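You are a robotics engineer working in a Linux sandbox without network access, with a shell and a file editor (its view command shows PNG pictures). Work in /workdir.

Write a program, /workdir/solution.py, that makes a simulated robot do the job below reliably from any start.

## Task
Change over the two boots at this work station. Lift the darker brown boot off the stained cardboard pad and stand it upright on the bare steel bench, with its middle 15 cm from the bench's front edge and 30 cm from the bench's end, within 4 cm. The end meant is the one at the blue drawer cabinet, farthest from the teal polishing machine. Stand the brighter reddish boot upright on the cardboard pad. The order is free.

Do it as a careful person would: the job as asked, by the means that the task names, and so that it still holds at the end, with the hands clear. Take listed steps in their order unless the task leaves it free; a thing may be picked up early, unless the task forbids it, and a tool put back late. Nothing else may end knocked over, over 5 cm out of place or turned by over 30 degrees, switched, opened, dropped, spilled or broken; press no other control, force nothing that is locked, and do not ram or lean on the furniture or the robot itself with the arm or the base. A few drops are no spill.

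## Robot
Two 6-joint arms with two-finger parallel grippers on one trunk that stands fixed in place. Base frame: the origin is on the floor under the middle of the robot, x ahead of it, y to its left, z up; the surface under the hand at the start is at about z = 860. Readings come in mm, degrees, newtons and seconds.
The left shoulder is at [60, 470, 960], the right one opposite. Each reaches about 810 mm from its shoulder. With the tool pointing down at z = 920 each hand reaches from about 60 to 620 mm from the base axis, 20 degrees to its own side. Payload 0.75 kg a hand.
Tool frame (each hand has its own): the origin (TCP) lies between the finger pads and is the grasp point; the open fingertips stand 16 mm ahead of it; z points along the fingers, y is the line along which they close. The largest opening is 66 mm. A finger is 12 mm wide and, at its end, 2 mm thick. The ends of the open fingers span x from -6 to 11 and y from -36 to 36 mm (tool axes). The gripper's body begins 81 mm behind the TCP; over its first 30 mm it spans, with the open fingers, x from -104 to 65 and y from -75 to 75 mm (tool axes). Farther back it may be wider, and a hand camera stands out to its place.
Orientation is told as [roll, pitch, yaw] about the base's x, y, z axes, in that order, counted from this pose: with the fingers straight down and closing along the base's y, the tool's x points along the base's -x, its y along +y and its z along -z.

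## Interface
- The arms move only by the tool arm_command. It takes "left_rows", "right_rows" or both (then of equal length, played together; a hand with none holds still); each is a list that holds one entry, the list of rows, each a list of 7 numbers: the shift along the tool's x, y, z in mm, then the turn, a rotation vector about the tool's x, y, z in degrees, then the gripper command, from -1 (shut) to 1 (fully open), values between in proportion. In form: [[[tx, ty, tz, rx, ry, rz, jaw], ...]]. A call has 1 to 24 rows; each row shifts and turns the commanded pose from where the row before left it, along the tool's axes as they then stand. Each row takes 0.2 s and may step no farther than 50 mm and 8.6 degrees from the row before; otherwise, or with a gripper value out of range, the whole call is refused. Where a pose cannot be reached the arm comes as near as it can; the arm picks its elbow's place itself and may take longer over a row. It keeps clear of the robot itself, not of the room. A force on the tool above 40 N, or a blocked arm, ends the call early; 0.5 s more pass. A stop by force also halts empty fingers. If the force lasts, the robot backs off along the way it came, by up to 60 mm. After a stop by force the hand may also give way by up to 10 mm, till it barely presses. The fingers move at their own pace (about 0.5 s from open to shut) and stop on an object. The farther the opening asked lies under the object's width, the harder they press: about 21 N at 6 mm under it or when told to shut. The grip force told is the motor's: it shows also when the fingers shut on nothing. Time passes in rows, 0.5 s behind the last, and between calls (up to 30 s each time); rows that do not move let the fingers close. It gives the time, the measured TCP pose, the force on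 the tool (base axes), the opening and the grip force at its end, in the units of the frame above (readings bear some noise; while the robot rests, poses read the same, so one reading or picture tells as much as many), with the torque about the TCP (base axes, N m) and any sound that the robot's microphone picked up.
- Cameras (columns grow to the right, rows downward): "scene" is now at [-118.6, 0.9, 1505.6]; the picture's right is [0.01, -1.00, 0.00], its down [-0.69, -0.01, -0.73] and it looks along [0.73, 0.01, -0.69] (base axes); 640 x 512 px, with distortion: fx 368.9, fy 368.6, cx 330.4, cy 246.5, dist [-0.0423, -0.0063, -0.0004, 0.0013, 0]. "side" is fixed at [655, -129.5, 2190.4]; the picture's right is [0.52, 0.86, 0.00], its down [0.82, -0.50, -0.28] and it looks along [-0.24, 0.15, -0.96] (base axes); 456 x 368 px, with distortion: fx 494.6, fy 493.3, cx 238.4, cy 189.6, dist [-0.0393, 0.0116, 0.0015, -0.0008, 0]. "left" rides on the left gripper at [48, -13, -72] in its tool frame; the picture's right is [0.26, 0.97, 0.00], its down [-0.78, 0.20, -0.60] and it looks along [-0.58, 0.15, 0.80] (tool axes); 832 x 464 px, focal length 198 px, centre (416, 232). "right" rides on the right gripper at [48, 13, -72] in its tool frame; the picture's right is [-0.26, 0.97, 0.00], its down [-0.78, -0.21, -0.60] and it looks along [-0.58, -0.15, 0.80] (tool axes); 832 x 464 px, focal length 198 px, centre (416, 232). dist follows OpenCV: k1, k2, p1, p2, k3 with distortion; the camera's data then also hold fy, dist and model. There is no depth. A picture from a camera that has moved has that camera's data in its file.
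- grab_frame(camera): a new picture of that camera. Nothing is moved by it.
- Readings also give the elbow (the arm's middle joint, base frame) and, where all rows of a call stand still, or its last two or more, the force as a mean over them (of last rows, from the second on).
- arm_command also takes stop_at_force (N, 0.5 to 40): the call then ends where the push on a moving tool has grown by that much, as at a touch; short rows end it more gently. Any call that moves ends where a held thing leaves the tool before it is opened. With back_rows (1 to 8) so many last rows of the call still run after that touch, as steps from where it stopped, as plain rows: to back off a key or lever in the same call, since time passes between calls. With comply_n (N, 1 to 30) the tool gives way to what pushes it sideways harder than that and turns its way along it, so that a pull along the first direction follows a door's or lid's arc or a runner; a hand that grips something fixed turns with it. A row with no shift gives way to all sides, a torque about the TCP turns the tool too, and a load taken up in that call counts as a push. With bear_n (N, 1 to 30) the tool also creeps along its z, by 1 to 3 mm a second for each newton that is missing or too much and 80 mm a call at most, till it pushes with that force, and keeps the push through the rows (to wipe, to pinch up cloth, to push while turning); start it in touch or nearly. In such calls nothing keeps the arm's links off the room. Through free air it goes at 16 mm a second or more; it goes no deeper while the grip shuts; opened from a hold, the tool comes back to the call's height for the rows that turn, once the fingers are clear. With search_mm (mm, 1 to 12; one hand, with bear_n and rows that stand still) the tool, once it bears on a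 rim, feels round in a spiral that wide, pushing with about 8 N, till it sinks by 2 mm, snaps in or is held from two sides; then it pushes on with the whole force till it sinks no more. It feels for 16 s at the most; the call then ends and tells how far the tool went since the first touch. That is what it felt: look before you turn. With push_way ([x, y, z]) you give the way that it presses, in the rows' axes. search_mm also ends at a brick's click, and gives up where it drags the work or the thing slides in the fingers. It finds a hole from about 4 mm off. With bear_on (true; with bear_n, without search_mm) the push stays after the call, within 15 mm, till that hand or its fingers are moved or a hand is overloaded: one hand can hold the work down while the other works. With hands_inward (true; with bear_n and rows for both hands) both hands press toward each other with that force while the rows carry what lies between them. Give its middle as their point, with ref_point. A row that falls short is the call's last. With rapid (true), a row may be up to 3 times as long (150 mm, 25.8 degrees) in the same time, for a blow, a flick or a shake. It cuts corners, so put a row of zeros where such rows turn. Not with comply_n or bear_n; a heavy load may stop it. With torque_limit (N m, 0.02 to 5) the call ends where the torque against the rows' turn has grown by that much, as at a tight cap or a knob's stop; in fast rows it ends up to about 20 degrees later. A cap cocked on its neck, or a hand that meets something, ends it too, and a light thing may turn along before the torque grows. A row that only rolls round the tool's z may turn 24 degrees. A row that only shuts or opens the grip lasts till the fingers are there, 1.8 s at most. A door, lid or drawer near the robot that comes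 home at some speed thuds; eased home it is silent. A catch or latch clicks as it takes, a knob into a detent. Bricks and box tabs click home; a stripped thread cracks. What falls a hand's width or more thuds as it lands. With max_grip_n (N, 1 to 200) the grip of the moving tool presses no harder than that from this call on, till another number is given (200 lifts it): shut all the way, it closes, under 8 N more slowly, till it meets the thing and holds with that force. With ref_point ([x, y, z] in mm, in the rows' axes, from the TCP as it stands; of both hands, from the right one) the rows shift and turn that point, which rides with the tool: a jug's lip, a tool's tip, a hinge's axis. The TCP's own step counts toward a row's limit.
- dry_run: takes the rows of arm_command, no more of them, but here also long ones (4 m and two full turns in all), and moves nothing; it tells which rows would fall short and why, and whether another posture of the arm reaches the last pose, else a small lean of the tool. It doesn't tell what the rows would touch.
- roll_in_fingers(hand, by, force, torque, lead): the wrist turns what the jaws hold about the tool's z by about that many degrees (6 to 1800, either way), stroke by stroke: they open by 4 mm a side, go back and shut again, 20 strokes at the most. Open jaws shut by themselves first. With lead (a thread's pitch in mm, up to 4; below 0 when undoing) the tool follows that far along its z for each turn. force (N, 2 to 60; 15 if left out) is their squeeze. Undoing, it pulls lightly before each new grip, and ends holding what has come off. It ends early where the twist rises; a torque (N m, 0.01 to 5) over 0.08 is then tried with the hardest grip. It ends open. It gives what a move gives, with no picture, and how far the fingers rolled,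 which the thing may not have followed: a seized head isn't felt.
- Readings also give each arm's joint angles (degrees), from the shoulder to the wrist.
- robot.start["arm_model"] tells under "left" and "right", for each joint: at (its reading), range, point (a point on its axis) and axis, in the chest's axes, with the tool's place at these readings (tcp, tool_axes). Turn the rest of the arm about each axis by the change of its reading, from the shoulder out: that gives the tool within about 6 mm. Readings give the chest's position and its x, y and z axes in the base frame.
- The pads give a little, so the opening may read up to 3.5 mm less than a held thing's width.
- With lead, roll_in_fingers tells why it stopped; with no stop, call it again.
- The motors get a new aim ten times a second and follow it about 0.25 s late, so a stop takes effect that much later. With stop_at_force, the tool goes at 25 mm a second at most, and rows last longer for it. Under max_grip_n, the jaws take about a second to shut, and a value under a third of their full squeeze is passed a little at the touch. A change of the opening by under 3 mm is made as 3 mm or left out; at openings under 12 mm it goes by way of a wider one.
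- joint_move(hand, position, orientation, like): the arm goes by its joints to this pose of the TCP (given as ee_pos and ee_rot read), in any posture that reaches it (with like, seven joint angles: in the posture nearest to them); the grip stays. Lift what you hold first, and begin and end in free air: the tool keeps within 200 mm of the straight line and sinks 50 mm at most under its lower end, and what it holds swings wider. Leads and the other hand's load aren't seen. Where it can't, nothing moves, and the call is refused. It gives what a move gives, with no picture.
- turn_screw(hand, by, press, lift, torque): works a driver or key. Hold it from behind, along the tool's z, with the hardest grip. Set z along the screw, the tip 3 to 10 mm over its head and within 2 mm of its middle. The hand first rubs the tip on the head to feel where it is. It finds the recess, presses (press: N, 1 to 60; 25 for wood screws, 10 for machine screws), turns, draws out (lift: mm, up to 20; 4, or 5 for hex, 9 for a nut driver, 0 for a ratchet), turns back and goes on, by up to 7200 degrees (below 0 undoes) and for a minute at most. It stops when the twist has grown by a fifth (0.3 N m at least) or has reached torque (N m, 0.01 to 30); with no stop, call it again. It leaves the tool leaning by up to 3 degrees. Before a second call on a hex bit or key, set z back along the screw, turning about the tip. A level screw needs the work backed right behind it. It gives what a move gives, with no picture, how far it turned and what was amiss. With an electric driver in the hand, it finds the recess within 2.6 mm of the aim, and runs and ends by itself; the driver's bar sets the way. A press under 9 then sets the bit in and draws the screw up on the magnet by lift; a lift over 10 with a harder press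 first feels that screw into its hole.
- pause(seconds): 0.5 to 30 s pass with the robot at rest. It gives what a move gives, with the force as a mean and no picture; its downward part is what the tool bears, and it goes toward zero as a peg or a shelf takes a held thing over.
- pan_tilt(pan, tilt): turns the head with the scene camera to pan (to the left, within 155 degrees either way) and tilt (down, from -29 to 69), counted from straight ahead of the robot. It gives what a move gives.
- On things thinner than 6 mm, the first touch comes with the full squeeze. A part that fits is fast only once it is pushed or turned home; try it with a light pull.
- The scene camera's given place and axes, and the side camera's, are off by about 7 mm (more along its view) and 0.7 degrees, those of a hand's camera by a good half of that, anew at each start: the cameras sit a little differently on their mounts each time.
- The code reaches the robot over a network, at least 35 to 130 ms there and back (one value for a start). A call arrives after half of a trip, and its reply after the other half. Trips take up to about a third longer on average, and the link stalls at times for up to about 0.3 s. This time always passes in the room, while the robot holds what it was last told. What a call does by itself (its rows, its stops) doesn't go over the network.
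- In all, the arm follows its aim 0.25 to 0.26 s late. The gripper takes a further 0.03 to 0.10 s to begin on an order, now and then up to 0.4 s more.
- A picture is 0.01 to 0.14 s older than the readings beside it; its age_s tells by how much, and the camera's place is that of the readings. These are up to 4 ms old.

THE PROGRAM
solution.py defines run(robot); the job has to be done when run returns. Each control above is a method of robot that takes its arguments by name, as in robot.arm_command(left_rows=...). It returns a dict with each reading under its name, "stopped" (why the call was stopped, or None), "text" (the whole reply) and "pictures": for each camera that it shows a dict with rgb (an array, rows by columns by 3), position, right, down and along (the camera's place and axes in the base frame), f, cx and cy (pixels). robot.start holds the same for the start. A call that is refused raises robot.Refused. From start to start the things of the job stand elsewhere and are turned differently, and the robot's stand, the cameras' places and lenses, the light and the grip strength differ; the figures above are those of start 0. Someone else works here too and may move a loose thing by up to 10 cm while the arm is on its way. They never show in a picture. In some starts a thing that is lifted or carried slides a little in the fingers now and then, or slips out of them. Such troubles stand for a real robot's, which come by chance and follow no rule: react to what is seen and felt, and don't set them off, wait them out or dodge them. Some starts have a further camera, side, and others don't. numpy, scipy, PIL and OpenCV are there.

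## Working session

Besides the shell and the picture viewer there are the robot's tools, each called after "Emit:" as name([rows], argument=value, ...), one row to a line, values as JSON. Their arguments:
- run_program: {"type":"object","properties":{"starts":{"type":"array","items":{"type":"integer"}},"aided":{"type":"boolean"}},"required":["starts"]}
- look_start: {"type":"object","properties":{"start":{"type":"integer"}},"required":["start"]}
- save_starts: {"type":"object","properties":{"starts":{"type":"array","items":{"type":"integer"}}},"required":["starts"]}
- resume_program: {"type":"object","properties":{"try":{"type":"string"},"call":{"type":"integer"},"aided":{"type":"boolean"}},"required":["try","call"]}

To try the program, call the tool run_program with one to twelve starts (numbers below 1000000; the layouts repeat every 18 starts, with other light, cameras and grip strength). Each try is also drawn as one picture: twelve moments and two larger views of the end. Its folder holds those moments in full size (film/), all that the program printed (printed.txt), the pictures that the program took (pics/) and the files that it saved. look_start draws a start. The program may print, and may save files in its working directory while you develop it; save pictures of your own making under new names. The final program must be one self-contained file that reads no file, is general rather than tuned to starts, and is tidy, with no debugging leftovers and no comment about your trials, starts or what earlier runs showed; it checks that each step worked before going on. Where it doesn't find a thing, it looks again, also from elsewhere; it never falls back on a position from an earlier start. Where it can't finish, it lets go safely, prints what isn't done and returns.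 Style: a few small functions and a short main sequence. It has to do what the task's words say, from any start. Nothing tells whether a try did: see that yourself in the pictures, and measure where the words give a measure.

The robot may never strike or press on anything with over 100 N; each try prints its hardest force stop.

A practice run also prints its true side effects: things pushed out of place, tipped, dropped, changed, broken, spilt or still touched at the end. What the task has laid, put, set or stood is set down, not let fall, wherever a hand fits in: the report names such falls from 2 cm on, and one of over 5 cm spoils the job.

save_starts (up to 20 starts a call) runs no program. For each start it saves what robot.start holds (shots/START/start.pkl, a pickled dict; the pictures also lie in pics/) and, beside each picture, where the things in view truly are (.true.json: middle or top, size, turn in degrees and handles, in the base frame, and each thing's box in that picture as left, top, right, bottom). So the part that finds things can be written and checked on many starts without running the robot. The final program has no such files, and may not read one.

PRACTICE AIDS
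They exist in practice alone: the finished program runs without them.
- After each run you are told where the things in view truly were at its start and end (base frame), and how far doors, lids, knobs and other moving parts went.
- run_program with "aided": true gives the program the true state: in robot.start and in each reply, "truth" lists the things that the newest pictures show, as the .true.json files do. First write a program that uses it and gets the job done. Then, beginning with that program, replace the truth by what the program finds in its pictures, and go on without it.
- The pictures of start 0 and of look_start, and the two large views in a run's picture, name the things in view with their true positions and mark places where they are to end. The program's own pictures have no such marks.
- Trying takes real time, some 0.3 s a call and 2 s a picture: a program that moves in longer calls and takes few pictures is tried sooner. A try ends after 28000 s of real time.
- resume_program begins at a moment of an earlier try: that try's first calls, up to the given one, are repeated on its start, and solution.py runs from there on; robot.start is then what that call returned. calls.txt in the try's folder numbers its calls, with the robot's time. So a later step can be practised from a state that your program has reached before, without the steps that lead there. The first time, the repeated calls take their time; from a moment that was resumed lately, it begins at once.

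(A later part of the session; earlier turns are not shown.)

```bash
cd /workdir && cat dev/build.sh && cat dev/core.py dev/survey.py
```

```text
#!/bin/bash
cd /workdir; cat dev/core.py dev/survey.py dev/plan.py dev/act.py $1 > solution.py; python3 -c "import ast;ast.parse(open('solution.py').read())"; wc -l solution.py
"""Changes over two boots: the dark one to its place on the bench, the reddish one onto the pad.

Lengths are in mm and angles in degrees; a pose is a 4 x 4 matrix in the base frame.
"""
from collections import namedtuple
from itertools import product

import cv2
import numpy as np
from numpy.linalg import inv, norm
from scipy.ndimage import map_coordinates, minimum_filter
from scipy.spatial.transform import Rotation

BENCH_Z = 860
DARK_PLACE = (150, 300)  # from the bench's front edge, and from its end
PAD_PLACE = (-5, 30)  # from the pad's middle, toward the arm that stands the boot on it
EDGE_ROUNDING = 4  # the rounded front edge looks this much nearer than it is

SHOULDERS = {'left': np.array([60.0, 470, 960]), 'right': np.array([60.0, -470, 960])}
ARM_LENGTH, HAND_LENGTH = 606, 200  # shoulder to wrist, wrist to TCP
SHOULDER_PLAY = 0.8  # how far friction holds the shoulder behind its command
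EASY_SPAN, MAX_SPAN = 578, 597  # with the elbow nearly straight, its friction reads as a large force

# The boot's frame: origin under its middle, x to the toe, z up.
# Level cuts through it: height, back, front, half width at the back and at the front.
BOOT_CUTS = np.array([
    [0, -130, 124, 37.5, 53], [28, -132, 133, 41.5, 52], [40, -131.5, 130.5, 41.5, 49],
    [52, -132.5, 126.5, 40.5, 49], [64, -133, 104, 39.5, 43.5], [76, -129.5, 46.5, 38.5, 39.5],
    [88, -127.5, 26, 38.5, 39.5], [102, -125, 11, 38, 39.5], [120, -123, 0, 38, 39.5],
    [142, -124, -6, 37.5, 40], [167, -129, -6.5, 37.5, 39]])
# The front of the shaft is pinched: it lies about over the centre of mass.
GRIP = np.array([-8.0, 0.0, 157.0])
# For each tilt of the hand: the TCP's place, and how far the closing fingers turn the boot.
# The pinch is less deep than the lift is high, so that a boot can't drag along unnoticed.
PINCHES = {25: ((-10, 1, 164), 0), 35: ((-11, 1, 166), 0), 45: ((-12, 0, 167), 10), 55: ((-13, -1, 171), 10)}
# A boot that rolls in the fingers lets them close further: per mm, its sole swings out this far.
SWING = np.array([-4.2, 0, 4.2])  # tool axes

LIFT = 32  # low, so that a boot which slips out lands on its sole
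ABOVE_RIM = 212  # the TCP's height over the bench at which the fingers are out of the shaft

Model = namedtuple('Model', 'parts points')  # convex pieces, and points on the surface
Scene = namedtuple('Scene', 'view bench pad pad_size boots')  # pad and boots in the bench's frame
Goal = namedtuple('Goal', 'place yaw on_pad')  # in the bench's frame; a yaw of None is free
Hold = namedtuple('Hold', 'hand side tilt')  # the side of the boot that the hand leans to
Leg = namedtuple('Leg', 'hold path cost')  # one lift of a boot; the cost is that of all its legs


# ---------------------------------------------------------------- geometry

def frame(position=(0, 0, 0), turn=(0, 0, 0)):
    pose = np.eye(4)
    pose[:3, :3] = Rotation.from_rotvec(turn, degrees=True).as_matrix()
    pose[:3, 3] = position
    return pose


def upright(x, y, z, yaw):
    return frame((x, y, z), (0, 0, yaw))


def at_height(pose, height):
    return frame((0, 0, height - pose[2, 3])) @ pose


def transform(pose, points):
    return np.asarray(points) @ pose[:3, :3].T + pose[:3, 3]


def transform_all(poses, points):
    return (poses[..., :3, :3] @ points.T + poses[..., :3, 3:]).swapaxes(-1, -2)


def turn_of(pose):
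    return Rotation.from_matrix(pose[:3, :3]).as_rotvec(degrees=True)


def yaw_of(pose):
    return np.degrees(np.arctan2(pose[1, 0], pose[0, 0]))


def wrap(angle, period=360):
    return (angle + period / 2) % period - period / 2


def between(a, b, shares):
    return np.concatenate([a + (b - a) * share for share in shares])


def box(low, high):
    return np.array(list(product(*zip(low, high))), float)


def boot_model():
    angle = np.linspace(0, 2 * np.pi, 48, endpoint=False)
    angle += 0.2 * np.sin(2 * angle)  # more points along the flat sides
    rings = []
    for z, back, front, back_width, front_width in BOOT_CUTS:
        roundness = 0.61 + 0.3 * min(1, z / 120)
        c, s = (np.sign(v) * abs(v) ** roundness for v in (np.cos(angle), np.sin(angle)))
        u = (c + 1) / 2
        rings.append(np.stack([back + (front - back) * u,
                               s * (back_width + (front_width - back_width) * u), z + 0 * u], 1))
    rings[-1][:, 2] += 2.2 * c + 7.5 * c ** 2  # the rim rises at the front and back
    pairs = list(zip(rings, rings[1:]))
    tab = box((-134, -8, 160), (-129, 8, 196))
    points = np.vstack([between(a, b, (0, 0.5)) for a, b in pairs]
                       + [rings[-1], between(tab[::2], tab[1::2], (0.4, 0.6, 0.8, 1))])
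    arch = (abs(points[:, 0] + 15) < 45) & (points[:, 2] < 52)  # hollow, unlike the convex pieces
    return Model([np.vstack(pair) for pair in pairs] + [tab], points[~arch])


def fingertip_model():
    tip = np.array([[-2.6, 33.1, 16], [7.1, 33.1, 16], [7.1, 34.6, 16], [-2.6, 34.6, 16]])
    root = np.array([[-13.2, 35.8, -15], [13.2, 35.8, -15], [13.2, 48.6, -15], [-13.2, 48.6, -15]])
    part = np.vstack([tip, root])
    points = np.vstack([between(tip, root, np.linspace(0, 0.85, 12)),
                        between(tip, np.roll(tip, 1, 0), (0.25, 0.5, 0.75))])
    mirror = [1, -1, 1]
    return Model([part, part * mirror], np.vstack([points, points * mirror]))


BOOT = boot_model()
FINGERTIPS = fingertip_model()


# ---------------------------------------------------------------- pictures

def sample(image, pixels):
    return map_coordinates(image, [pixels[..., 1], pixels[..., 0]], order=1)


def camera_pose(picture):
    pose = frame(picture['position'])
    pose[:3, :3] = Rotation.from_matrix(
        np.array([picture['right'], picture['down'], picture['along']]).T).as_matrix()
    return pose


class View:
    """A picture freed of lens distortion, colour cast and exposure."""

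    def __init__(self, picture):
        self.pose = camera_pose(picture)
        self.focal = np.array([picture['f'], picture.get('fy') or picture['f']])
        self.centre = np.array([picture['cx'], picture['cy']])
        rgb = np.ascontiguousarray(picture['rgb'])
        if picture.get('dist') is not None:
            lens = np.diag([*self.focal, 1.0])
            lens[:2, 2] = self.centre
            rgb = cv2.undistort(rgb, lens, np.array(picture['dist'], float))
        green = rgb[..., 1]
        low, high = np.percentile(green, [65, 95])
        white = np.median(rgb[(green >= max(low, 0.7 * high)) & (green <= high)], axis=0)
        self.rgb = cv2.GaussianBlur((rgb / white).astype(np.float32), (0, 0), 0.7)
        self.light = np.clip(self.rgb[..., 1], 0.1, 0.55)

    def project(self, points):
        local = (points - self.pose[:3, 3]) @ self.pose[:3, :3]
        return local[..., :2] / np.maximum(local[..., 2:], 5) * self.focal + self.centre

    def cover(self, parts, pose=np.eye(4), margin=0):
        """The pixels that these convex pieces cover."""
        mask = np.zeros(self.light.shape, np.uint8)
        for part in parts:
            corners = np.round(16 * self.project(transform(pose, part))).astype(np.int32)
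            cv2.fillConvexPoly(mask, cv2.convexHull(corners), 1, shift=4)
        return cv2.dilate(mask, np.ones((2 * margin + 1,) * 2, np.uint8))


def match_outline(view, model, pose, free, reach):
    """Pairs the model's outline with dark-to-light edges of the picture.

    Gives the model's points, their edges, the outward normals and the number of points tried.
    """
    mask = cv2.GaussianBlur(view.cover(model.parts, pose).astype(np.float32), (0, 0), 1.2)
    pixels = view.project(transform(pose, model.points))
    visible = (sample(mask, pixels) < 0.78) & (sample(free, pixels) > 0.99)
    points, pixels = model.points[visible], pixels[visible]
    normals = np.stack([sample(mask, pixels - d) - sample(mask, pixels + d) for d in np.eye(2)], 1)
    normals /= norm(normals, axis=1, keepdims=True) + 1e-9
    offsets = np.arange(-reach, reach + 0.1, 0.25)
    line = pixels[:, None] + offsets[:, None] * normals[:, None]
    step = 1.25 * normals[:, None]
    rise = sample(view.light, line + step) - sample(view.light, line - step)
    rise *= sample(free, line) > 0.99
    best = rise.argmax(1)
    found = (rise.max(1) > 0.1) & (best > 0) & (best < len(offsets) - 1)
    edges = line[np.arange(len(best)), best]
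    return points[found], edges[found], normals[found], len(points)


def fit_outline(view, model, guess, pivot, spread, reaches, hidden=None):
    """Moves the model from the guess, about its pivot, till its outline lies on the picture's.

    spread is how far the guess may be off, in three shifts and three turns.
    Gives the pose and the share of the visible outline that fits.
    """
    free = np.zeros(view.light.shape, np.float32)
    free[3:-3, 3:-3] = 1
    if hidden is not None:
        free[hidden > 0] = 0

    def posed(change):
        return guess @ frame(pivot + change[:3] * spread[:3], change[3:] * spread[3:]) @ frame(-pivot)

    def misses(change):
        return ((view.project(transform(posed(change), points)) - edges) * normals).sum(1)

    change, spread = np.zeros(6), np.array(spread, float)
    for reach in reaches:
        points, edges, normals, tried = match_outline(view, model, posed(change), free, reach)
        for _ in range(4):
            miss = misses(change)
            slope = np.stack([(misses(change + d) - miss) * 1e3 for d in np.eye(6) / 1e3], 1)
            scale = max(1, reach / 4)
            weighted = slope.T / (scale ** 2 + miss ** 2)
            change -= np.linalg.solve(weighted @ slope + np.eye(6), weighted @ miss + change)
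    return posed(change), np.sum(abs(misses(change)) < 1.5) / max(tried, 30)


# ---------------------------------------------------------------- arms

def tool_pose(reading, hand):
    pose = frame(reading[hand + '_ee_pos'])
    pose[:3, :3] = Rotation.from_euler('xyz', reading[hand + '_ee_rot'], degrees=True).as_matrix()
    return pose @ frame(turn=(0, 180, 0))


def finger_parts(opening):
    part = np.array([[-3, 0, 16], [7, 0, 16], [7, 2, 16], [-3, 2, 16],
                     [-22, 0, -60], [22, 0, -60], [19, 42, -45], [-22, 42, -45]]) + [0, opening / 2, 0]
    return [part, part * [1, -1, 1]]


def posture(hand, tool):
    """For tool poses: the wrist's distance and bearing from the shoulder, and its elevation."""
    wrist = tool[..., :3, 3] - HAND_LENGTH * tool[..., :3, 2] - SHOULDERS[hand]
    span = norm(wrist, axis=-1)
    bearing = np.arctan2(wrist[..., 1], wrist[..., 0])
    return span, bearing, np.arcsin(wrist[..., 2] / span), np.arccos(np.minimum(span / ARM_LENGTH, 1))


def drawn_in(hand, tool, limit):
    """The tool's pose, shifted level toward the shoulder till the arm spans no more than the limit."""
    span, bearing, elevation, _ = posture(hand, tool)
    beyond = span * np.cos(elevation) - np.sqrt(limit ** 2 - (span * np.sin(elevation)) ** 2)
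    return frame(-max(beyond, 0) * np.array([np.cos(bearing), np.sin(bearing), 0])) @ tool


def waypoints(start, target, step, turn_step):
    shift, turn = target[:3, 3] - start[:3, 3], turn_of(inv(start) @ target)
    count = int(max(norm(shift) / step, norm(turn) / turn_step)) + 1
    return [frame(share * shift) @ start @ frame(turn=share * turn) for share in np.arange(1, count + 1) / count]


class Arm:
    def __init__(self, robot, hand):
        self.robot, self.hand = robot, hand
        self.reading = robot.start
        self.jaw = 1.0
        self.rising = 0.0  # the side of its friction that the shoulder is on, -1 to 1
        self.mount = inv(self.pose) @ camera_pose(robot.start['pictures'][hand])
        self.mount_error = np.eye(4)

    @property
    def pose(self):
        return tool_pose(self.reading, self.hand)

    @property
    def opening(self):
        return self.reading[self.hand + '_grip_width']

    def send(self, rows):
        """Plays the rows, and tells whether all of them ran."""
        for first in range(0, len(rows), 24):
            try:
                self.reading = self.robot.arm_command(**{self.hand + '_rows': [rows[first:first + 24]]})
            except self.robot.Refused:
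                return False
            if self.reading['stopped']:
                return False
        return True

    def move(self, target, step=28, turn_step=6.5):
        """Goes straight from the measured pose, so that the sag is made up for."""
        last = self.pose
        shoulder, rising, rows = SHOULDERS[self.hand], self.rising, []
        pitch = sum(posture(self.hand, last)[2:])
        for pose in waypoints(last, target, step, turn_step):
            pose = drawn_in(self.hand, pose, MAX_SPAN)
            _, bearing, elevation, fold = posture(self.hand, pose)
            self.rising = np.clip(self.rising + 2 * np.degrees(elevation + fold - pitch), -1, 1)
            pitch = elevation + fold
            swing = SHOULDER_PLAY * (self.rising - rising) * np.array([np.sin(bearing), -np.cos(bearing), 0])
            aim = frame(shoulder, swing) @ frame(-shoulder) @ pose
            row, last = inv(last) @ aim, aim
            rows.append([*row[:3, 3].tolist(), *turn_of(row).tolist(), self.jaw])
        return self.send(rows)

    def grip(self, jaw):
        self.jaw = jaw
        return self.send([[0, 0, 0, 0, 0, 0, jaw]] * 2)

    def travel(self, target):
        """Moves through free air, where the joints' friction alone can set off a stop."""
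        return any(self.move(target) for _ in range(3))

    def eased(self, target, height):
        """The target at that height, drawn in where it would stretch an outstretched arm further."""
        limit = max(EASY_SPAN, posture(self.hand, self.pose)[0])
        return drawn_in(self.hand, at_height(target, height), limit)

    def rise(self, height):
        """Goes up, again and again till the soft joints have followed."""
        target = self.eased(self.pose, height)
        for _ in range(4):
            if self.pose[2, 3] > height - 7 or not self.move(target, step=12):
                break
        return self.pose[2, 3] > height - 15

    def park(self):
        inward = 0.1 * (SHOULDERS[self.hand] - self.pose[:3, 3])
        if self.pose[2, 3] < 1100:
            self.travel(at_height(frame(inward) @ self.pose, 1120))
        return self.travel(frame((400, SHOULDERS[self.hand][1], 1170), (0, 120, 0)))

    def parts(self):
        """Convex pieces that take in the hand and the forearm."""
        hand = transform(self.pose, box((-110, -80, -260), (70, 80, -70)))
        joints = np.array([self.reading[self.hand + '_elbow'], transform(self.pose, (0, 0, -HAND_LENGTH))])
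        return [hand, np.vstack(joints[:, None] + box([-45] * 3, [45] * 3))]

    def look(self):
        """The hand camera's view and the tool's pose at that moment."""
        view = View(self.robot.grab_frame(camera=self.hand)['pictures'][self.hand])
        tool = view.pose @ inv(self.mount)
        view.pose = tool @ self.mount_error @ self.mount
        return view, tool

    def calibrate(self):
        """Corrects the hand camera's place by where it sees the open fingertips."""
        view, tool = self.look()
        seen, share = fit_outline(view, FINGERTIPS, tool, np.zeros(3), (5, 5, 5, 0, 0, 0), (20, 14, 9, 5, 3, 3))
        self.mount_error = inv(seen) @ tool
        return share


# ---------------------------------------------------------------- the survey

def top_view(view, xs, ys):
    """The picture as it lies on the bench top: rows along xs, columns along ys."""
    ground = np.stack(np.broadcast_arrays(xs[:, None], ys, BENCH_Z), -1)
    pixels = view.project(ground).astype(np.float32)
    return cv2.remap(view.rgb, pixels, None, cv2.INTER_LINEAR)


def fit_standing(view, guess, hidden, reaches=(8, 6, 4, 3, 2)):
    """Fits an upright boot, and slides it along the line of sight onto the bench."""
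    boot, share = fit_outline(view, BOOT, guess, np.zeros(3), (20, 20, 12, 0, 0, 15), reaches, hidden)
    sight = boot[:3, 3] - view.pose[:3, 3]
    return frame(sight * (BENCH_Z - boot[2, 3]) / sight[2]) @ boot, share


def find_boot(view, hidden):
    """Tries the boot's shape all over the bench, and fits it where it covers the most leather."""
    red, green, _ = np.moveaxis(view.rgb, 2, 0)
    evidence = (green < 0.5) * (1.0 + (red > 1.3 * green))
    evidence = cv2.GaussianBlur(np.where(hidden, 0.7, evidence), (0, 0), 1.5)
    places = np.array(list(product(range(250, 800, 15), range(-500, 650, 15), [BENCH_Z])))
    fits = []
    for yaw in range(0, 360, 20):
        shape = transform(upright(0, 0, 0, yaw), BOOT.points[::11] * [0.95, 0.85, 1])
        score = sample(evidence, view.project(places[:, None] + shape)).mean(1)
        if score.max() > 0.9:
            fits.append(fit_standing(view, upright(*places[score.argmax()], yaw), hidden))
    return max(fits, key=lambda fit: fit[1], default=(None, 0))


def find_boots(view):
    """The poses of the dark and of the reddish boot, or None."""
    nothing = np.zeros(view.light.shape, np.uint8)
    first, _ = find_boot(view, nothing)
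    if first is None:
        return None
    second, _ = find_boot(view, view.cover(BOOT.parts, first, 2))
    if second is None:
        return None
    found = []
    for boot, other in ((first, second), (second, first)):
        hidden = view.cover(BOOT.parts, other, 2)
        boot, share = fit_standing(view, boot, hidden)
        if share < 0.55:
            return None
        colours = view.rgb[view.cover(BOOT.parts, boot) > hidden]
        found.append((np.percentile(colours[:, 0] - colours[:, 1], 75), boot))
    (_, dark), (_, reddish) = sorted(found, key=lambda entry: entry[0])
    return {'dark': dark, 'reddish': reddish}


def find_pad(view):
    """The pad's pose, x along its length, and its half length and half width, or None."""
    xs, ys = np.arange(200, 900, 2.0), np.arange(-500, 800, 2.0)
    red, green, blue = np.moveaxis(top_view(view, xs, ys), 2, 0)
    tan = ((green > 0.6) & (blue < 0.87 * green) & (red < 1.25 * green)).astype(np.uint8)
    count, labels, stats, _ = cv2.connectedComponentsWithStats(cv2.morphologyEx(tan, cv2.MORPH_OPEN, np.ones((3, 3))))
    pieces = [label for label in range(1, count) if stats[label, cv2.CC_STAT_AREA] > 400]
    if not pieces:
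        return None
    rows, columns = np.nonzero(np.isin(labels, pieces))
    (x, y), size, yaw = cv2.minAreaRect(np.float32([xs[rows], ys[columns]]).T)
    return upright(x, y, BENCH_Z, yaw + 90 * (size[1] > size[0])), np.sort(size)[::-1] / 2


def find_edge(view, image, origin, way, half_length):
    """The first straight line, going from origin in about that way, at which the image darkens.

    Gives a pose on the line with x along the way, or None.
    """
    steps = np.arange(0, 640, 2.0)
    grid = np.stack(np.broadcast_arrays(steps[:, None], np.linspace(-half_length, half_length, 60), 0), -1)
    lines = []
    for yaw in np.arange(way - 10, way + 10.1, 0.25):
        axes = upright(*origin, BENCH_Z, yaw)
        level = sample(image, view.project(transform(axes, grid)))
        drop = np.median(level[:-4] - level[4:], axis=1)
        first = np.argmax(drop > 0.15)
        peak = first + np.argmax(drop[first:first + 6])
        lines.append((drop[peak], axes @ frame((steps[peak + 2], 0, 0))))
    drop, line = max(lines, key=lambda line: line[0])
    return line if drop > 0.15 else None


def find_bench(view):
    """The bench's frame, or None: origin at its front corner by the blue cabinet, y along its front."""
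    red, green, blue = np.moveaxis(view.rgb, 2, 0)
    front = find_edge(view, green, (700, -100), 180, 300)
    if front is None:
        return None
    front = front @ frame((-EDGE_ROUNDING, 0, 0), (0, 0, 180))
    unblue = np.minimum(red / (blue + 0.01), 0.95)
    end = find_edge(view, unblue, transform(front, (200, 0, 0))[:2], yaw_of(front) - 90, 130)
    if end is None:
        return None
    return front @ frame((0, (inv(front) @ end)[1, 3], 0))


def scene_view(robot):
    return View(robot.grab_frame(camera='scene')['pictures']['scene'])


def survey(robot):
    """Finds the bench, the pad and both boots, turning the head until all are seen; or None."""
    for pan, tilt in ((0, 45), (15, 45), (-10, 50), (10, 38), (25, 50)):
        robot.pan_tilt(pan=pan, tilt=tilt)
        view = scene_view(robot)
        bench, pad, boots = find_bench(view), find_pad(view), find_boots(view)
        if all(thing is not None for thing in (bench, pad, boots)):
            return Scene(view, bench, inv(bench) @ pad[0], pad[1],
                         {name: inv(bench) @ boot for name, boot in boots.items()})
    return None


def bared_share(before, now, boot, hidden):
    leather = (before.cover(BOOT.parts, boot) > 0) & (before.light < 0.35)
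    return np.mean(((now.light > 0.5) & (hidden == 0))[leather])


def still_there(arm, scene, names):
    """Whether these boots stand as surveyed: one that has moved bares the bench or the pad."""
    now = scene_view(arm.robot)
    hidden = now.cover(arm.parts())
    return all(bared_share(scene.view, now, scene.bench @ scene.boots[name], hidden) < 0.04 for name in names)
```

```bash
cd /workdir && cat dev/plan.py dev/act.py; cat dev/dbg.py
```

```text
# ---------------------------------------------------------------- planning

HOLDS = [Hold(*entry) for entry in product(SHOULDERS, (-1, 1), PINCHES)]
CELL, YAW_CELL = 20, 10
LEG_COST = 40
FOOT_BALLS, FOOT_RADIUS = np.array([[x, 0, 40] for x in (-85, -28, 28, 85)]), 50
GRIPPER_EDGE = np.array(list(product([65], range(-75, 76, 30), (-81, -120))))


def grasp(hold):
    """The tool's pose in the boot's frame; it is pitched against the boot's droop in the fingers."""
    return (frame(np.multiply(PINCHES[hold.tilt][0], (1, hold.side, 1)), (0, -10, 0))
            @ frame(turn=(0, 0, 90 * hold.side)) @ frame(turn=(0, 180 - hold.tilt, 0)))


def twist(hold):
    return hold.side * PINCHES[hold.tilt][1]


def box_gap(points, pose, half):
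    beyond = abs(transform(inv(pose), points)) - half
    return norm(np.maximum(beyond, 0), axis=-1) + np.minimum(beyond.max(-1), 0)


def boot_gap(points, boot):
    foot = box_gap(points, boot, (85, 0, 35)) - FOOT_RADIUS
    shaft = box_gap(points, boot @ frame((-65, 0, 0)), (30, 0, 162)) - 40
    return np.minimum(foot, shaft).min(-1)


def pad_gap(scene, poses):
    """How far boots at these poses are clear of the pad."""
    return box_gap(transform_all(poses, FOOT_BALLS), scene.pad, (*scene.pad_size, 999)).min(-1) - FOOT_RADIUS


def excess(amount, scale):
    return (np.maximum(amount, 0) / scale) ** 2


def work_area(scene):
    """The far corner of the clear strip along the bench's front, which takes in the pad."""
    return scene.pad[:2, 3] + scene.pad_size[::-1] + (10, 70)


def step_costs(scene, poses, obstacles):
    """How unwelcome it is to have the boot at each pose in each hold."""
    foot, half = transform_all(poses, FOOT_BALLS), work_area(scene) / 2
    outside = box_gap(foot, frame((*half, 0)), (*half, 999)).max(-1) + FOOT_RADIUS
    common = 1 + excess(outside + 20, 6)
    common += sum(excess(35 + FOOT_RADIUS - boot_gap(foot, other), 4) for other in obstacles)
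    costs, spans = [], []
    for hold in HOLDS:
        tools = poses @ upright(0, 0, 0, -twist(hold)) @ grasp(hold)
        edge, tools = transform_all(tools, GRIPPER_EDGE), scene.bench @ tools
        span, bearing, _, _ = posture(hold.hand, tools)
        heading = wrap(np.degrees(np.arctan2(tools[..., 1, 2], tools[..., 0, 2]) - bearing))
        costs.append(common + excess(span - 546, 8) + excess(span - 590, 1) + excess(abs(heading) - 70, 5)
                     + sum(excess(35 - boot_gap(edge, other), 4) for other in obstacles))
        spans.append(span)
    return costs + excess(np.min(spans, 0) - 525, 6)  # a boot that slips out must stay within reach


def spread_costs(ending, steps):
    """From each cell, the cost of the cheapest way to a cell where the leg may end."""
    total = ending + steps
    for _ in range(45):
        nearby = minimum_filter(total, (1, 3, 3, 3), mode=('nearest', 'nearest', 'nearest', 'wrap'))
        total = np.minimum(total, steps + nearby)
    return total


def taking_costs(totals):
    """These costs for a boot that has yet to be taken up in each hold."""
    return np.array([np.roll(total, -twist(hold) // YAW_CELL, -1) + LEG_COST + excess(hold.tilt - 22, 5)
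                     for hold, total in zip(HOLDS, totals)])


def descend(total, ending, cell):
    """The cells from this one down the costs to the leg's end."""
    moves = np.array(sorted(product((-1, 0, 1), repeat=3), key=norm))
    cells = [cell]
    while True:
        nearby = np.clip(cell + moves, (0, 0, -1), np.subtract(total.shape, (1, 1, 0))) % total.shape
        values = total[tuple(nearby.T)]
        if ending[tuple(cell)] <= values.min() or values.argmin() == 0:
            return np.array(cells)
        cell = nearby[values.argmin()]
        cells.append(cell)


def plan(scene, name, goal, first_holds=HOLDS):
    """The first leg of the best way to the goal; where one hand can't do it, a second one follows."""
    boot, obstacles = scene.boots[name], [pose for other, pose in scene.boots.items() if other != name]
    below = np.maximum(boot[:2, 3] // CELL, 0).astype(int)
    above = np.maximum((work_area(scene) - boot[:2, 3]) // CELL, 0).astype(int)
    places = boot[:2, 3] + CELL * np.moveaxis(np.mgrid[-below[0]:above[0] + 1, -below[1]:above[1] + 1], 0, -1)
    yaws = yaw_of(boot) + np.arange(0, 360, YAW_CELL)
    poses = np.tile([upright(0, 0, 0, yaw) for yaw in yaws], (*places.shape[:2], 1, 1, 1))
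    poses[..., :2, 3] = places[:, :, None]

    steps = step_costs(scene, poses, obstacles)
    on_pad_edge = np.minimum(excess(30 - pad_gap(scene, poses), 10), 30)
    arrival = np.where(abs(poses[..., :2, 3] - goal.place).max(-1) <= CELL / 2, 0, np.inf)
    arrival += 0 if goal.yaw is None else excess(abs(wrap(yaws - goal.yaw, 180)), 2)
    arrival += 0 if goal.on_pad else 3 * on_pad_edge
    relay = taking_costs(spread_costs(arrival, steps)).min(0) + on_pad_edge
    ending = np.minimum(arrival, relay)
    total = spread_costs(ending, steps)

    cost, hold = min((taking_costs(total)[(HOLDS.index(hold), *below, 0)], hold) for hold in first_holds)
    cells = descend(total[HOLDS.index(hold)], ending, np.array([*below, twist(hold) % 360 // YAW_CELL]))
    path = poses[tuple(cells.T)]
    if np.isfinite(arrival[tuple(cells[-1])]):
        path = np.array([*path, upright(*goal.place, 0, yaw_of(path[-1]))])
    return Leg(hold, path, cost)


# ---------------------------------------------------------------- handling a boot

class Setback(Exception):
    """A step didn't work; the hand lets go and the station is looked at anew."""


def require(condition, trouble):
    if not condition:
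        raise Setback(trouble)


def vantage(boot, hold):
    """The tool's pose from which its camera sees the whole boot."""
    hold = hold._replace(tilt=np.clip(hold.tilt, 35, 45))
    return boot @ frame((0, -hold.side * 160 * np.tan(np.radians(hold.tilt)), 100)) @ grasp(hold)


def grasp_at(boot, hold):
    """The tool's pose for the grasp. The boot's seeming lean to its side is left out."""
    yaw, pitch, _ = Rotation.from_matrix(boot[:3, :3]).as_euler('ZYX', degrees=True)
    return upright(*transform(boot, GRIP), yaw) @ frame(turn=(0, pitch, 0)) @ frame(-GRIP) @ grasp(hold)


def over_rim(boot, hold):
    return frame((0, 0, 196 - grasp(hold)[2, 3])) @ grasp_at(boot, hold) @ frame((0, 0, -30))


def see_boot(arm, guesses, spread):
    """The best fit of the boot in the hand camera's picture, and the share of it that fits."""
    view, tool = arm.look()
    fingers = view.cover(finger_parts(arm.opening), tool, 3)
    return max((fit_outline(view, BOOT, guess, GRIP, spread, (25, 18, 12, 8, 5, 3, 3), fingers)
                for guess in guesses), key=lambda fit: fit[1])


def sight(arm, scene, target, guesses, spread, least_share):
    """Finds the boot from there with the hand camera, which shares the arm's errors."""
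    for aside in (0, 20, -20):
        require(arm.travel(target @ frame((0, aside, -abs(aside)))), 'the arm was stopped on its way')
        require(still_there(arm, scene, scene.boots), 'a boot has been moved')
        boot, share = see_boot(arm, guesses, spread)
        if share > least_share:
            return boot
    raise Setback('the hand camera does not find it')


def approach(arm, scene, name, goal, hold):
    """Brings the open fingers over the boot's rim. Gives the boot's pose, the hold and the path."""
    boot = scene.bench @ scene.boots[name]
    guesses = [frame((x, y, 0)) @ boot for x, y in product((-30, 0, 30), repeat=2)]
    seen = sight(arm, scene, vantage(boot, hold), guesses, (12, 12, 8, 3, 3, 5), 0.55)
    for _ in range(2):
        bench = frame((*(transform(seen, GRIP) - transform(boot, GRIP))[:2], 0)) @ scene.bench
        hold, path, _ = plan(scene._replace(bench=bench), name, goal, [h for h in HOLDS if h[:2] == hold[:2]])
        guesses = [seen @ frame((0, y, 0)) for y in (-12, 0, 12)]
        seen = sight(arm, scene, over_rim(seen, hold), guesses, (6, 6, 6, 1.5, 1.5, 2), 0.3)
    return seen, hold, bench @ path


def take(arm, scene, boot, hold):
    """Lowers the fingers astride the front of the shaft, and pinches it."""
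    for attempt in range(3):
        target = grasp_at(boot, hold)
        if attempt == 2:
            target[2, 3] = max(target[2, 3], arm.pose[2, 3])
        require(arm.move(target, step=12), 'the fingers met something')
        require(still_there(arm, scene, scene.boots), 'a boot has been moved')
        boot, _ = see_boot(arm, [boot], (3, 3, 3, 0.5, 0.5, 0.5))
        miss = max(abs((inv(boot) @ arm.pose - grasp(hold))[:3, 3]) / (5, 2, 3))
        if miss < 1:
            break
    require(miss < 3.5, 'the hand does not get to it')
    arm.grip(-1)
    require(4.4 < arm.opening < 28, 'the fingers did not get it')


def holding(arm):
    return 1.5 < arm.opening < 28


def carry(arm, scene, name, path):
    """Lifts the boot, carries it along the path, and stands it down wherever it has got to."""
    tools = path @ inv(path[0]) @ arm.pose
    height, opening = arm.pose[2, 3], arm.opening
    firm = np.clip(0.65 * opening, 4.2, 6)  # below it, only the very edge of the rim is pinched
    end = None
    try:
        for tool in [*tools[2:-2:2], tools[-1], tools[-1]]:
            for _ in range(4):
                lifted = arm.rise(height + LIFT)
                require(arm.opening > firm, 'it slipped in the fingers')
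                require(still_there(arm, scene, set(scene.boots) - {name}), 'the other boot has been moved')
                aim = tool @ frame(SWING * (arm.opening - opening))
                if lifted and arm.move(arm.eased(aim, height + LIFT), step=12, turn_step=4):
                    break
            else:
                raise Setback('the arm was stopped on its way')
            require(arm.opening > firm, 'it slipped in the fingers')
        end = aim
    finally:
        if holding(arm):
            arm.move(at_height(arm.pose if end is None else end, height - 10), step=8)
    require(holding(arm), 'it slipped in the fingers')


def let_go(arm):
    """Opens the fingers, draws them up out of the shaft and parks the arm."""
    if arm.jaw < 1:
        arm.grip(1)
    arm.rise(BENCH_Z + ABOVE_RIM)
    arm.park()


def move_boot(arms, scene, name, goal):
    """Takes the boot one leg of the way to its goal. Tells whether it has been set down by hand."""
    hold = plan(scene, name, goal).hold
    arm = arms[hold.hand]
    try:
        boot, hold, path = approach(arm, scene, name, goal, hold)
        take(arm, scene, boot, hold)
        carry(arm, scene, name, path)
        return True
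    except Setback as trouble:
        print(f'With the {name} boot: {trouble}.')
        return False
    finally:
        let_go(arm)


# ---------------------------------------------------------------- the job

def jobs_left(scene, set_down):
    """The boots that have yet to be stood in their places, with their goals, in the order to do them."""
    dark, reddish = scene.boots['dark'], scene.boots['reddish']
    jobs = []
    if norm(dark[:2, 3] - DARK_PLACE) > 22 or pad_gap(scene, dark) < 0 or not set_down['dark']:
        jobs.append(('dark', Goal(DARK_PLACE, None, False)))
    sole = transform(inv(scene.pad) @ reddish, BOOT.parts[0])[:, :2]
    if np.any(abs(sole) > scene.pad_size - 12) or not set_down['reddish']:
        jobs.append(('reddish', Goal(scene.pad[:2, 3] + PAD_PLACE, yaw_of(scene.pad), True)))
    return jobs


def next_job(scene, jobs):
    """The first job, unless the reddish boot is in its way: then that goes aside first."""
    name, goal = jobs[-1 if norm(scene.boots['dark'][:2, 3] - DARK_PLACE) < 50 else 0]
    aside = Goal((scene.pad[0, 3] - scene.pad_size[1] - 90, scene.pad[1, 3] + 130), 90, False)
    if name == 'dark' and norm(scene.boots['reddish'][:2, 3] - aside.place) > 40:
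        alone = scene._replace(boots={name: scene.boots[name]})
        if plan(scene, name, goal).cost > plan(alone, name, goal).cost + 1.5 * LEG_COST:
            return 'reddish', aside
    return name, goal


def run(robot):
    arms = {hand: Arm(robot, hand) for hand in SHOULDERS}
    for arm in arms.values():
        arm.park()
        arm.calibrate()
    set_down = {'dark': False, 'reddish': False}
    scene = survey(robot)
    for _ in range(20):
        if scene is None or not jobs_left(scene, set_down):
            break
        name, goal = next_job(scene, jobs_left(scene, set_down))
        set_down[name] = move_boot(arms, scene, name, goal)
        scene = survey(robot)
    if scene is None:
        print('Not done: the bench, the pad and two standing boots are not all to be seen.')
    else:
        for name, _ in jobs_left(scene, set_down):
            print(f'Not done: the {name} boot has not been stood in its place.')


# ================= practice logging (never part of the final file)
import pickle
np.set_printoptions(precision=1, suppress=True, linewidth=220)
import builtins
_F=open('log.txt','w')
def print(*a,**k):
    builtins.print(*a,**k,file=_F,flush=True)
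    if str(a[0]).startswith(('With','Not done')): builtins.print(*a)
LOG=[]; ST={'truth':None,'t':0,'stage':''}
def _T():
    return {t['name'][:4]:t for t in (ST['truth'] or []) if 'centre' in t}
def _ts(keys=('dark','redd','stai')):
    T=_T(); return ' '.join('%s(%.0f,%.0f,%.0f y%.0f t%.0f f%.0f)'%(k,*T[k]['centre'],T[k]['yaw'],T[k]['tilt'],T[k]['foot_top_z'][0]) for k in keys if k in T)
class Proxy:
    def __init__(s,r): s.r=r; s.start=r.start; s.Refused=r.Refused; ST['truth']=r.start.get('truth')
    def __getattr__(s,n):
        f=getattr(s.r,n)
        def g(**k):
            r=f(**k); ST['truth']=r.get('truth',ST['truth']); ST['t']=r.get('time_s',ST['t'])
            if r.get('stopped'): print('   !! STOPPED',r['stopped'])
            if 'sound' in r and r['sound']: print('   !! SOUND',r['sound'])
            if n=='grab_frame': ST['pic']=r['pictures'][k['camera']]
            return r
        return g
def _wrap(name,after=None,before=None,stage=True):
    f=globals()[name]
    def g(*a,**k):
        old=ST['stage']
        if stage: ST['stage']=name
        if before: before(*a,**k)
        try: r=f(*a,**k)
        finally: ST['stage']=old
        if after: after(r,*a,**k)
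        return r
    globals()[name]=g
def _p(b): return '(%.0f,%.0f,%.0f y%.0f)'%(*b[:3,3],yaw_of(b))
def _survey(sc,robot):
    LOG.append(('survey',ST['pic'],ST['truth']))
    if sc is None: print('SURVEY none',_ts()); return
    print('SURVEY t%.0f bench'%ST['t'],_p(sc.bench),'pad',_p(sc.pad),sc.pad_size*2,{k:_p(v) for k,v in sc.boots.items()},'| true',_ts())
_wrap('survey',_survey)
def _plan(leg,scene,name,goal,*a):
    P=scene.bench@leg.path; sp=posture(leg.hold.hand,P@upright(0,0,0,-twist(leg.hold))@grasp(leg.hold))[0]
    print('  plan',tuple(leg.hold),'cost %.0f'%leg.cost,'obst',len(scene.boots)-1,_p(P[0]),'->',_p(P[-1]),'span %.0f %.0f %.0f'%(sp[0],sp.max(),sp[-1]))
_wrap('plan',_plan,stage=False)
def _see(r,arm,guesses,spread):
    b,sh=r; g=guesses[len(guesses)//2]
    print('    see %.2f grip'%sh,transform(b,GRIP),'ypr',Rotation.from_matrix(b[:3,:3]).as_euler('ZYX',degrees=True),'moved',transform(inv(g)@b,GRIP)-GRIP,'tcp in boot',transform(inv(b),arm.pose[:3,3])-GRIP)
    LOG.append(('see',ST['stage'],ST['pic'],ST['truth'],b,arm.mount,arm.mount_error,arm.opening))
_wrap('see_boot',_see,stage=False)
_wrap('move_boot',before=lambda a,s,n,g:(ST.update(name=n[:4]),print('MOVE',n,g)))
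for n in ('approach','take','carry','let_go'): _wrap(n)
def _bared(r,*a):
    if r>0.01: print('    bared %.3f'%r,_ts(('dark','redd')))
_wrap('bared_share',_bared,stage=False)
_move=Arm.move; _grip=Arm.grip
def move(s,target,**k):
    r=_move(s,target,**k)
    if ST['stage'] in ('carry','take') or (ST['stage']=='let_go' and s.pose[2,3]<1140):
        print('    %s t%.0f'%(ST['stage'],ST['t']),s.pose[:3,3],'err',s.pose[:3,3]-target[:3,3],turn_of(s.pose@inv(target)),'span %.0f w %.1f'%(posture(s.hand,s.pose)[0],s.opening),_ts((ST['name'],)))
    if ST['stage']=='carry' and INHAND:
        s.robot.grab_frame(camera=s.hand); LOG.append(('held',ST['name'],ST['pic'],ST['truth'],s.mount,s.mount_error,s.opening,ST['grasp']))
    return r
def grip(s,jaw):
    r=_grip(s,jaw); print('    grip',jaw,'w %.1f F %.0f'%(s.opening,s.reading[s.hand+'_grasp_force']),s.pose[:3,3],_ts((ST['name'],)))
    if jaw<0 and INHAND:
        ST['grasp']=inv([l for l in LOG if l[0]=='see'][-1][4])@s.pose
        s.robot.grab_frame(camera=s.hand); LOG.append(('shut',ST['name'],ST['pic'],ST['truth'],s.mount,s.mount_error,s.opening,ST['grasp']))
    return r
_cal=Arm.calibrate
def cal(s):
    r=_cal(s); print('CALIB',s.hand,r,s.mount_error[:3,3]); return r
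Arm.move=move; Arm.grip=grip; Arm.calibrate=cal
INHAND=False
_run=run
def run(robot):
    try: _run(Proxy(robot))
    finally:
        print('END t%.0f'%ST['t'],_ts()); pickle.dump(LOG,open('log.pkl','wb'))
```

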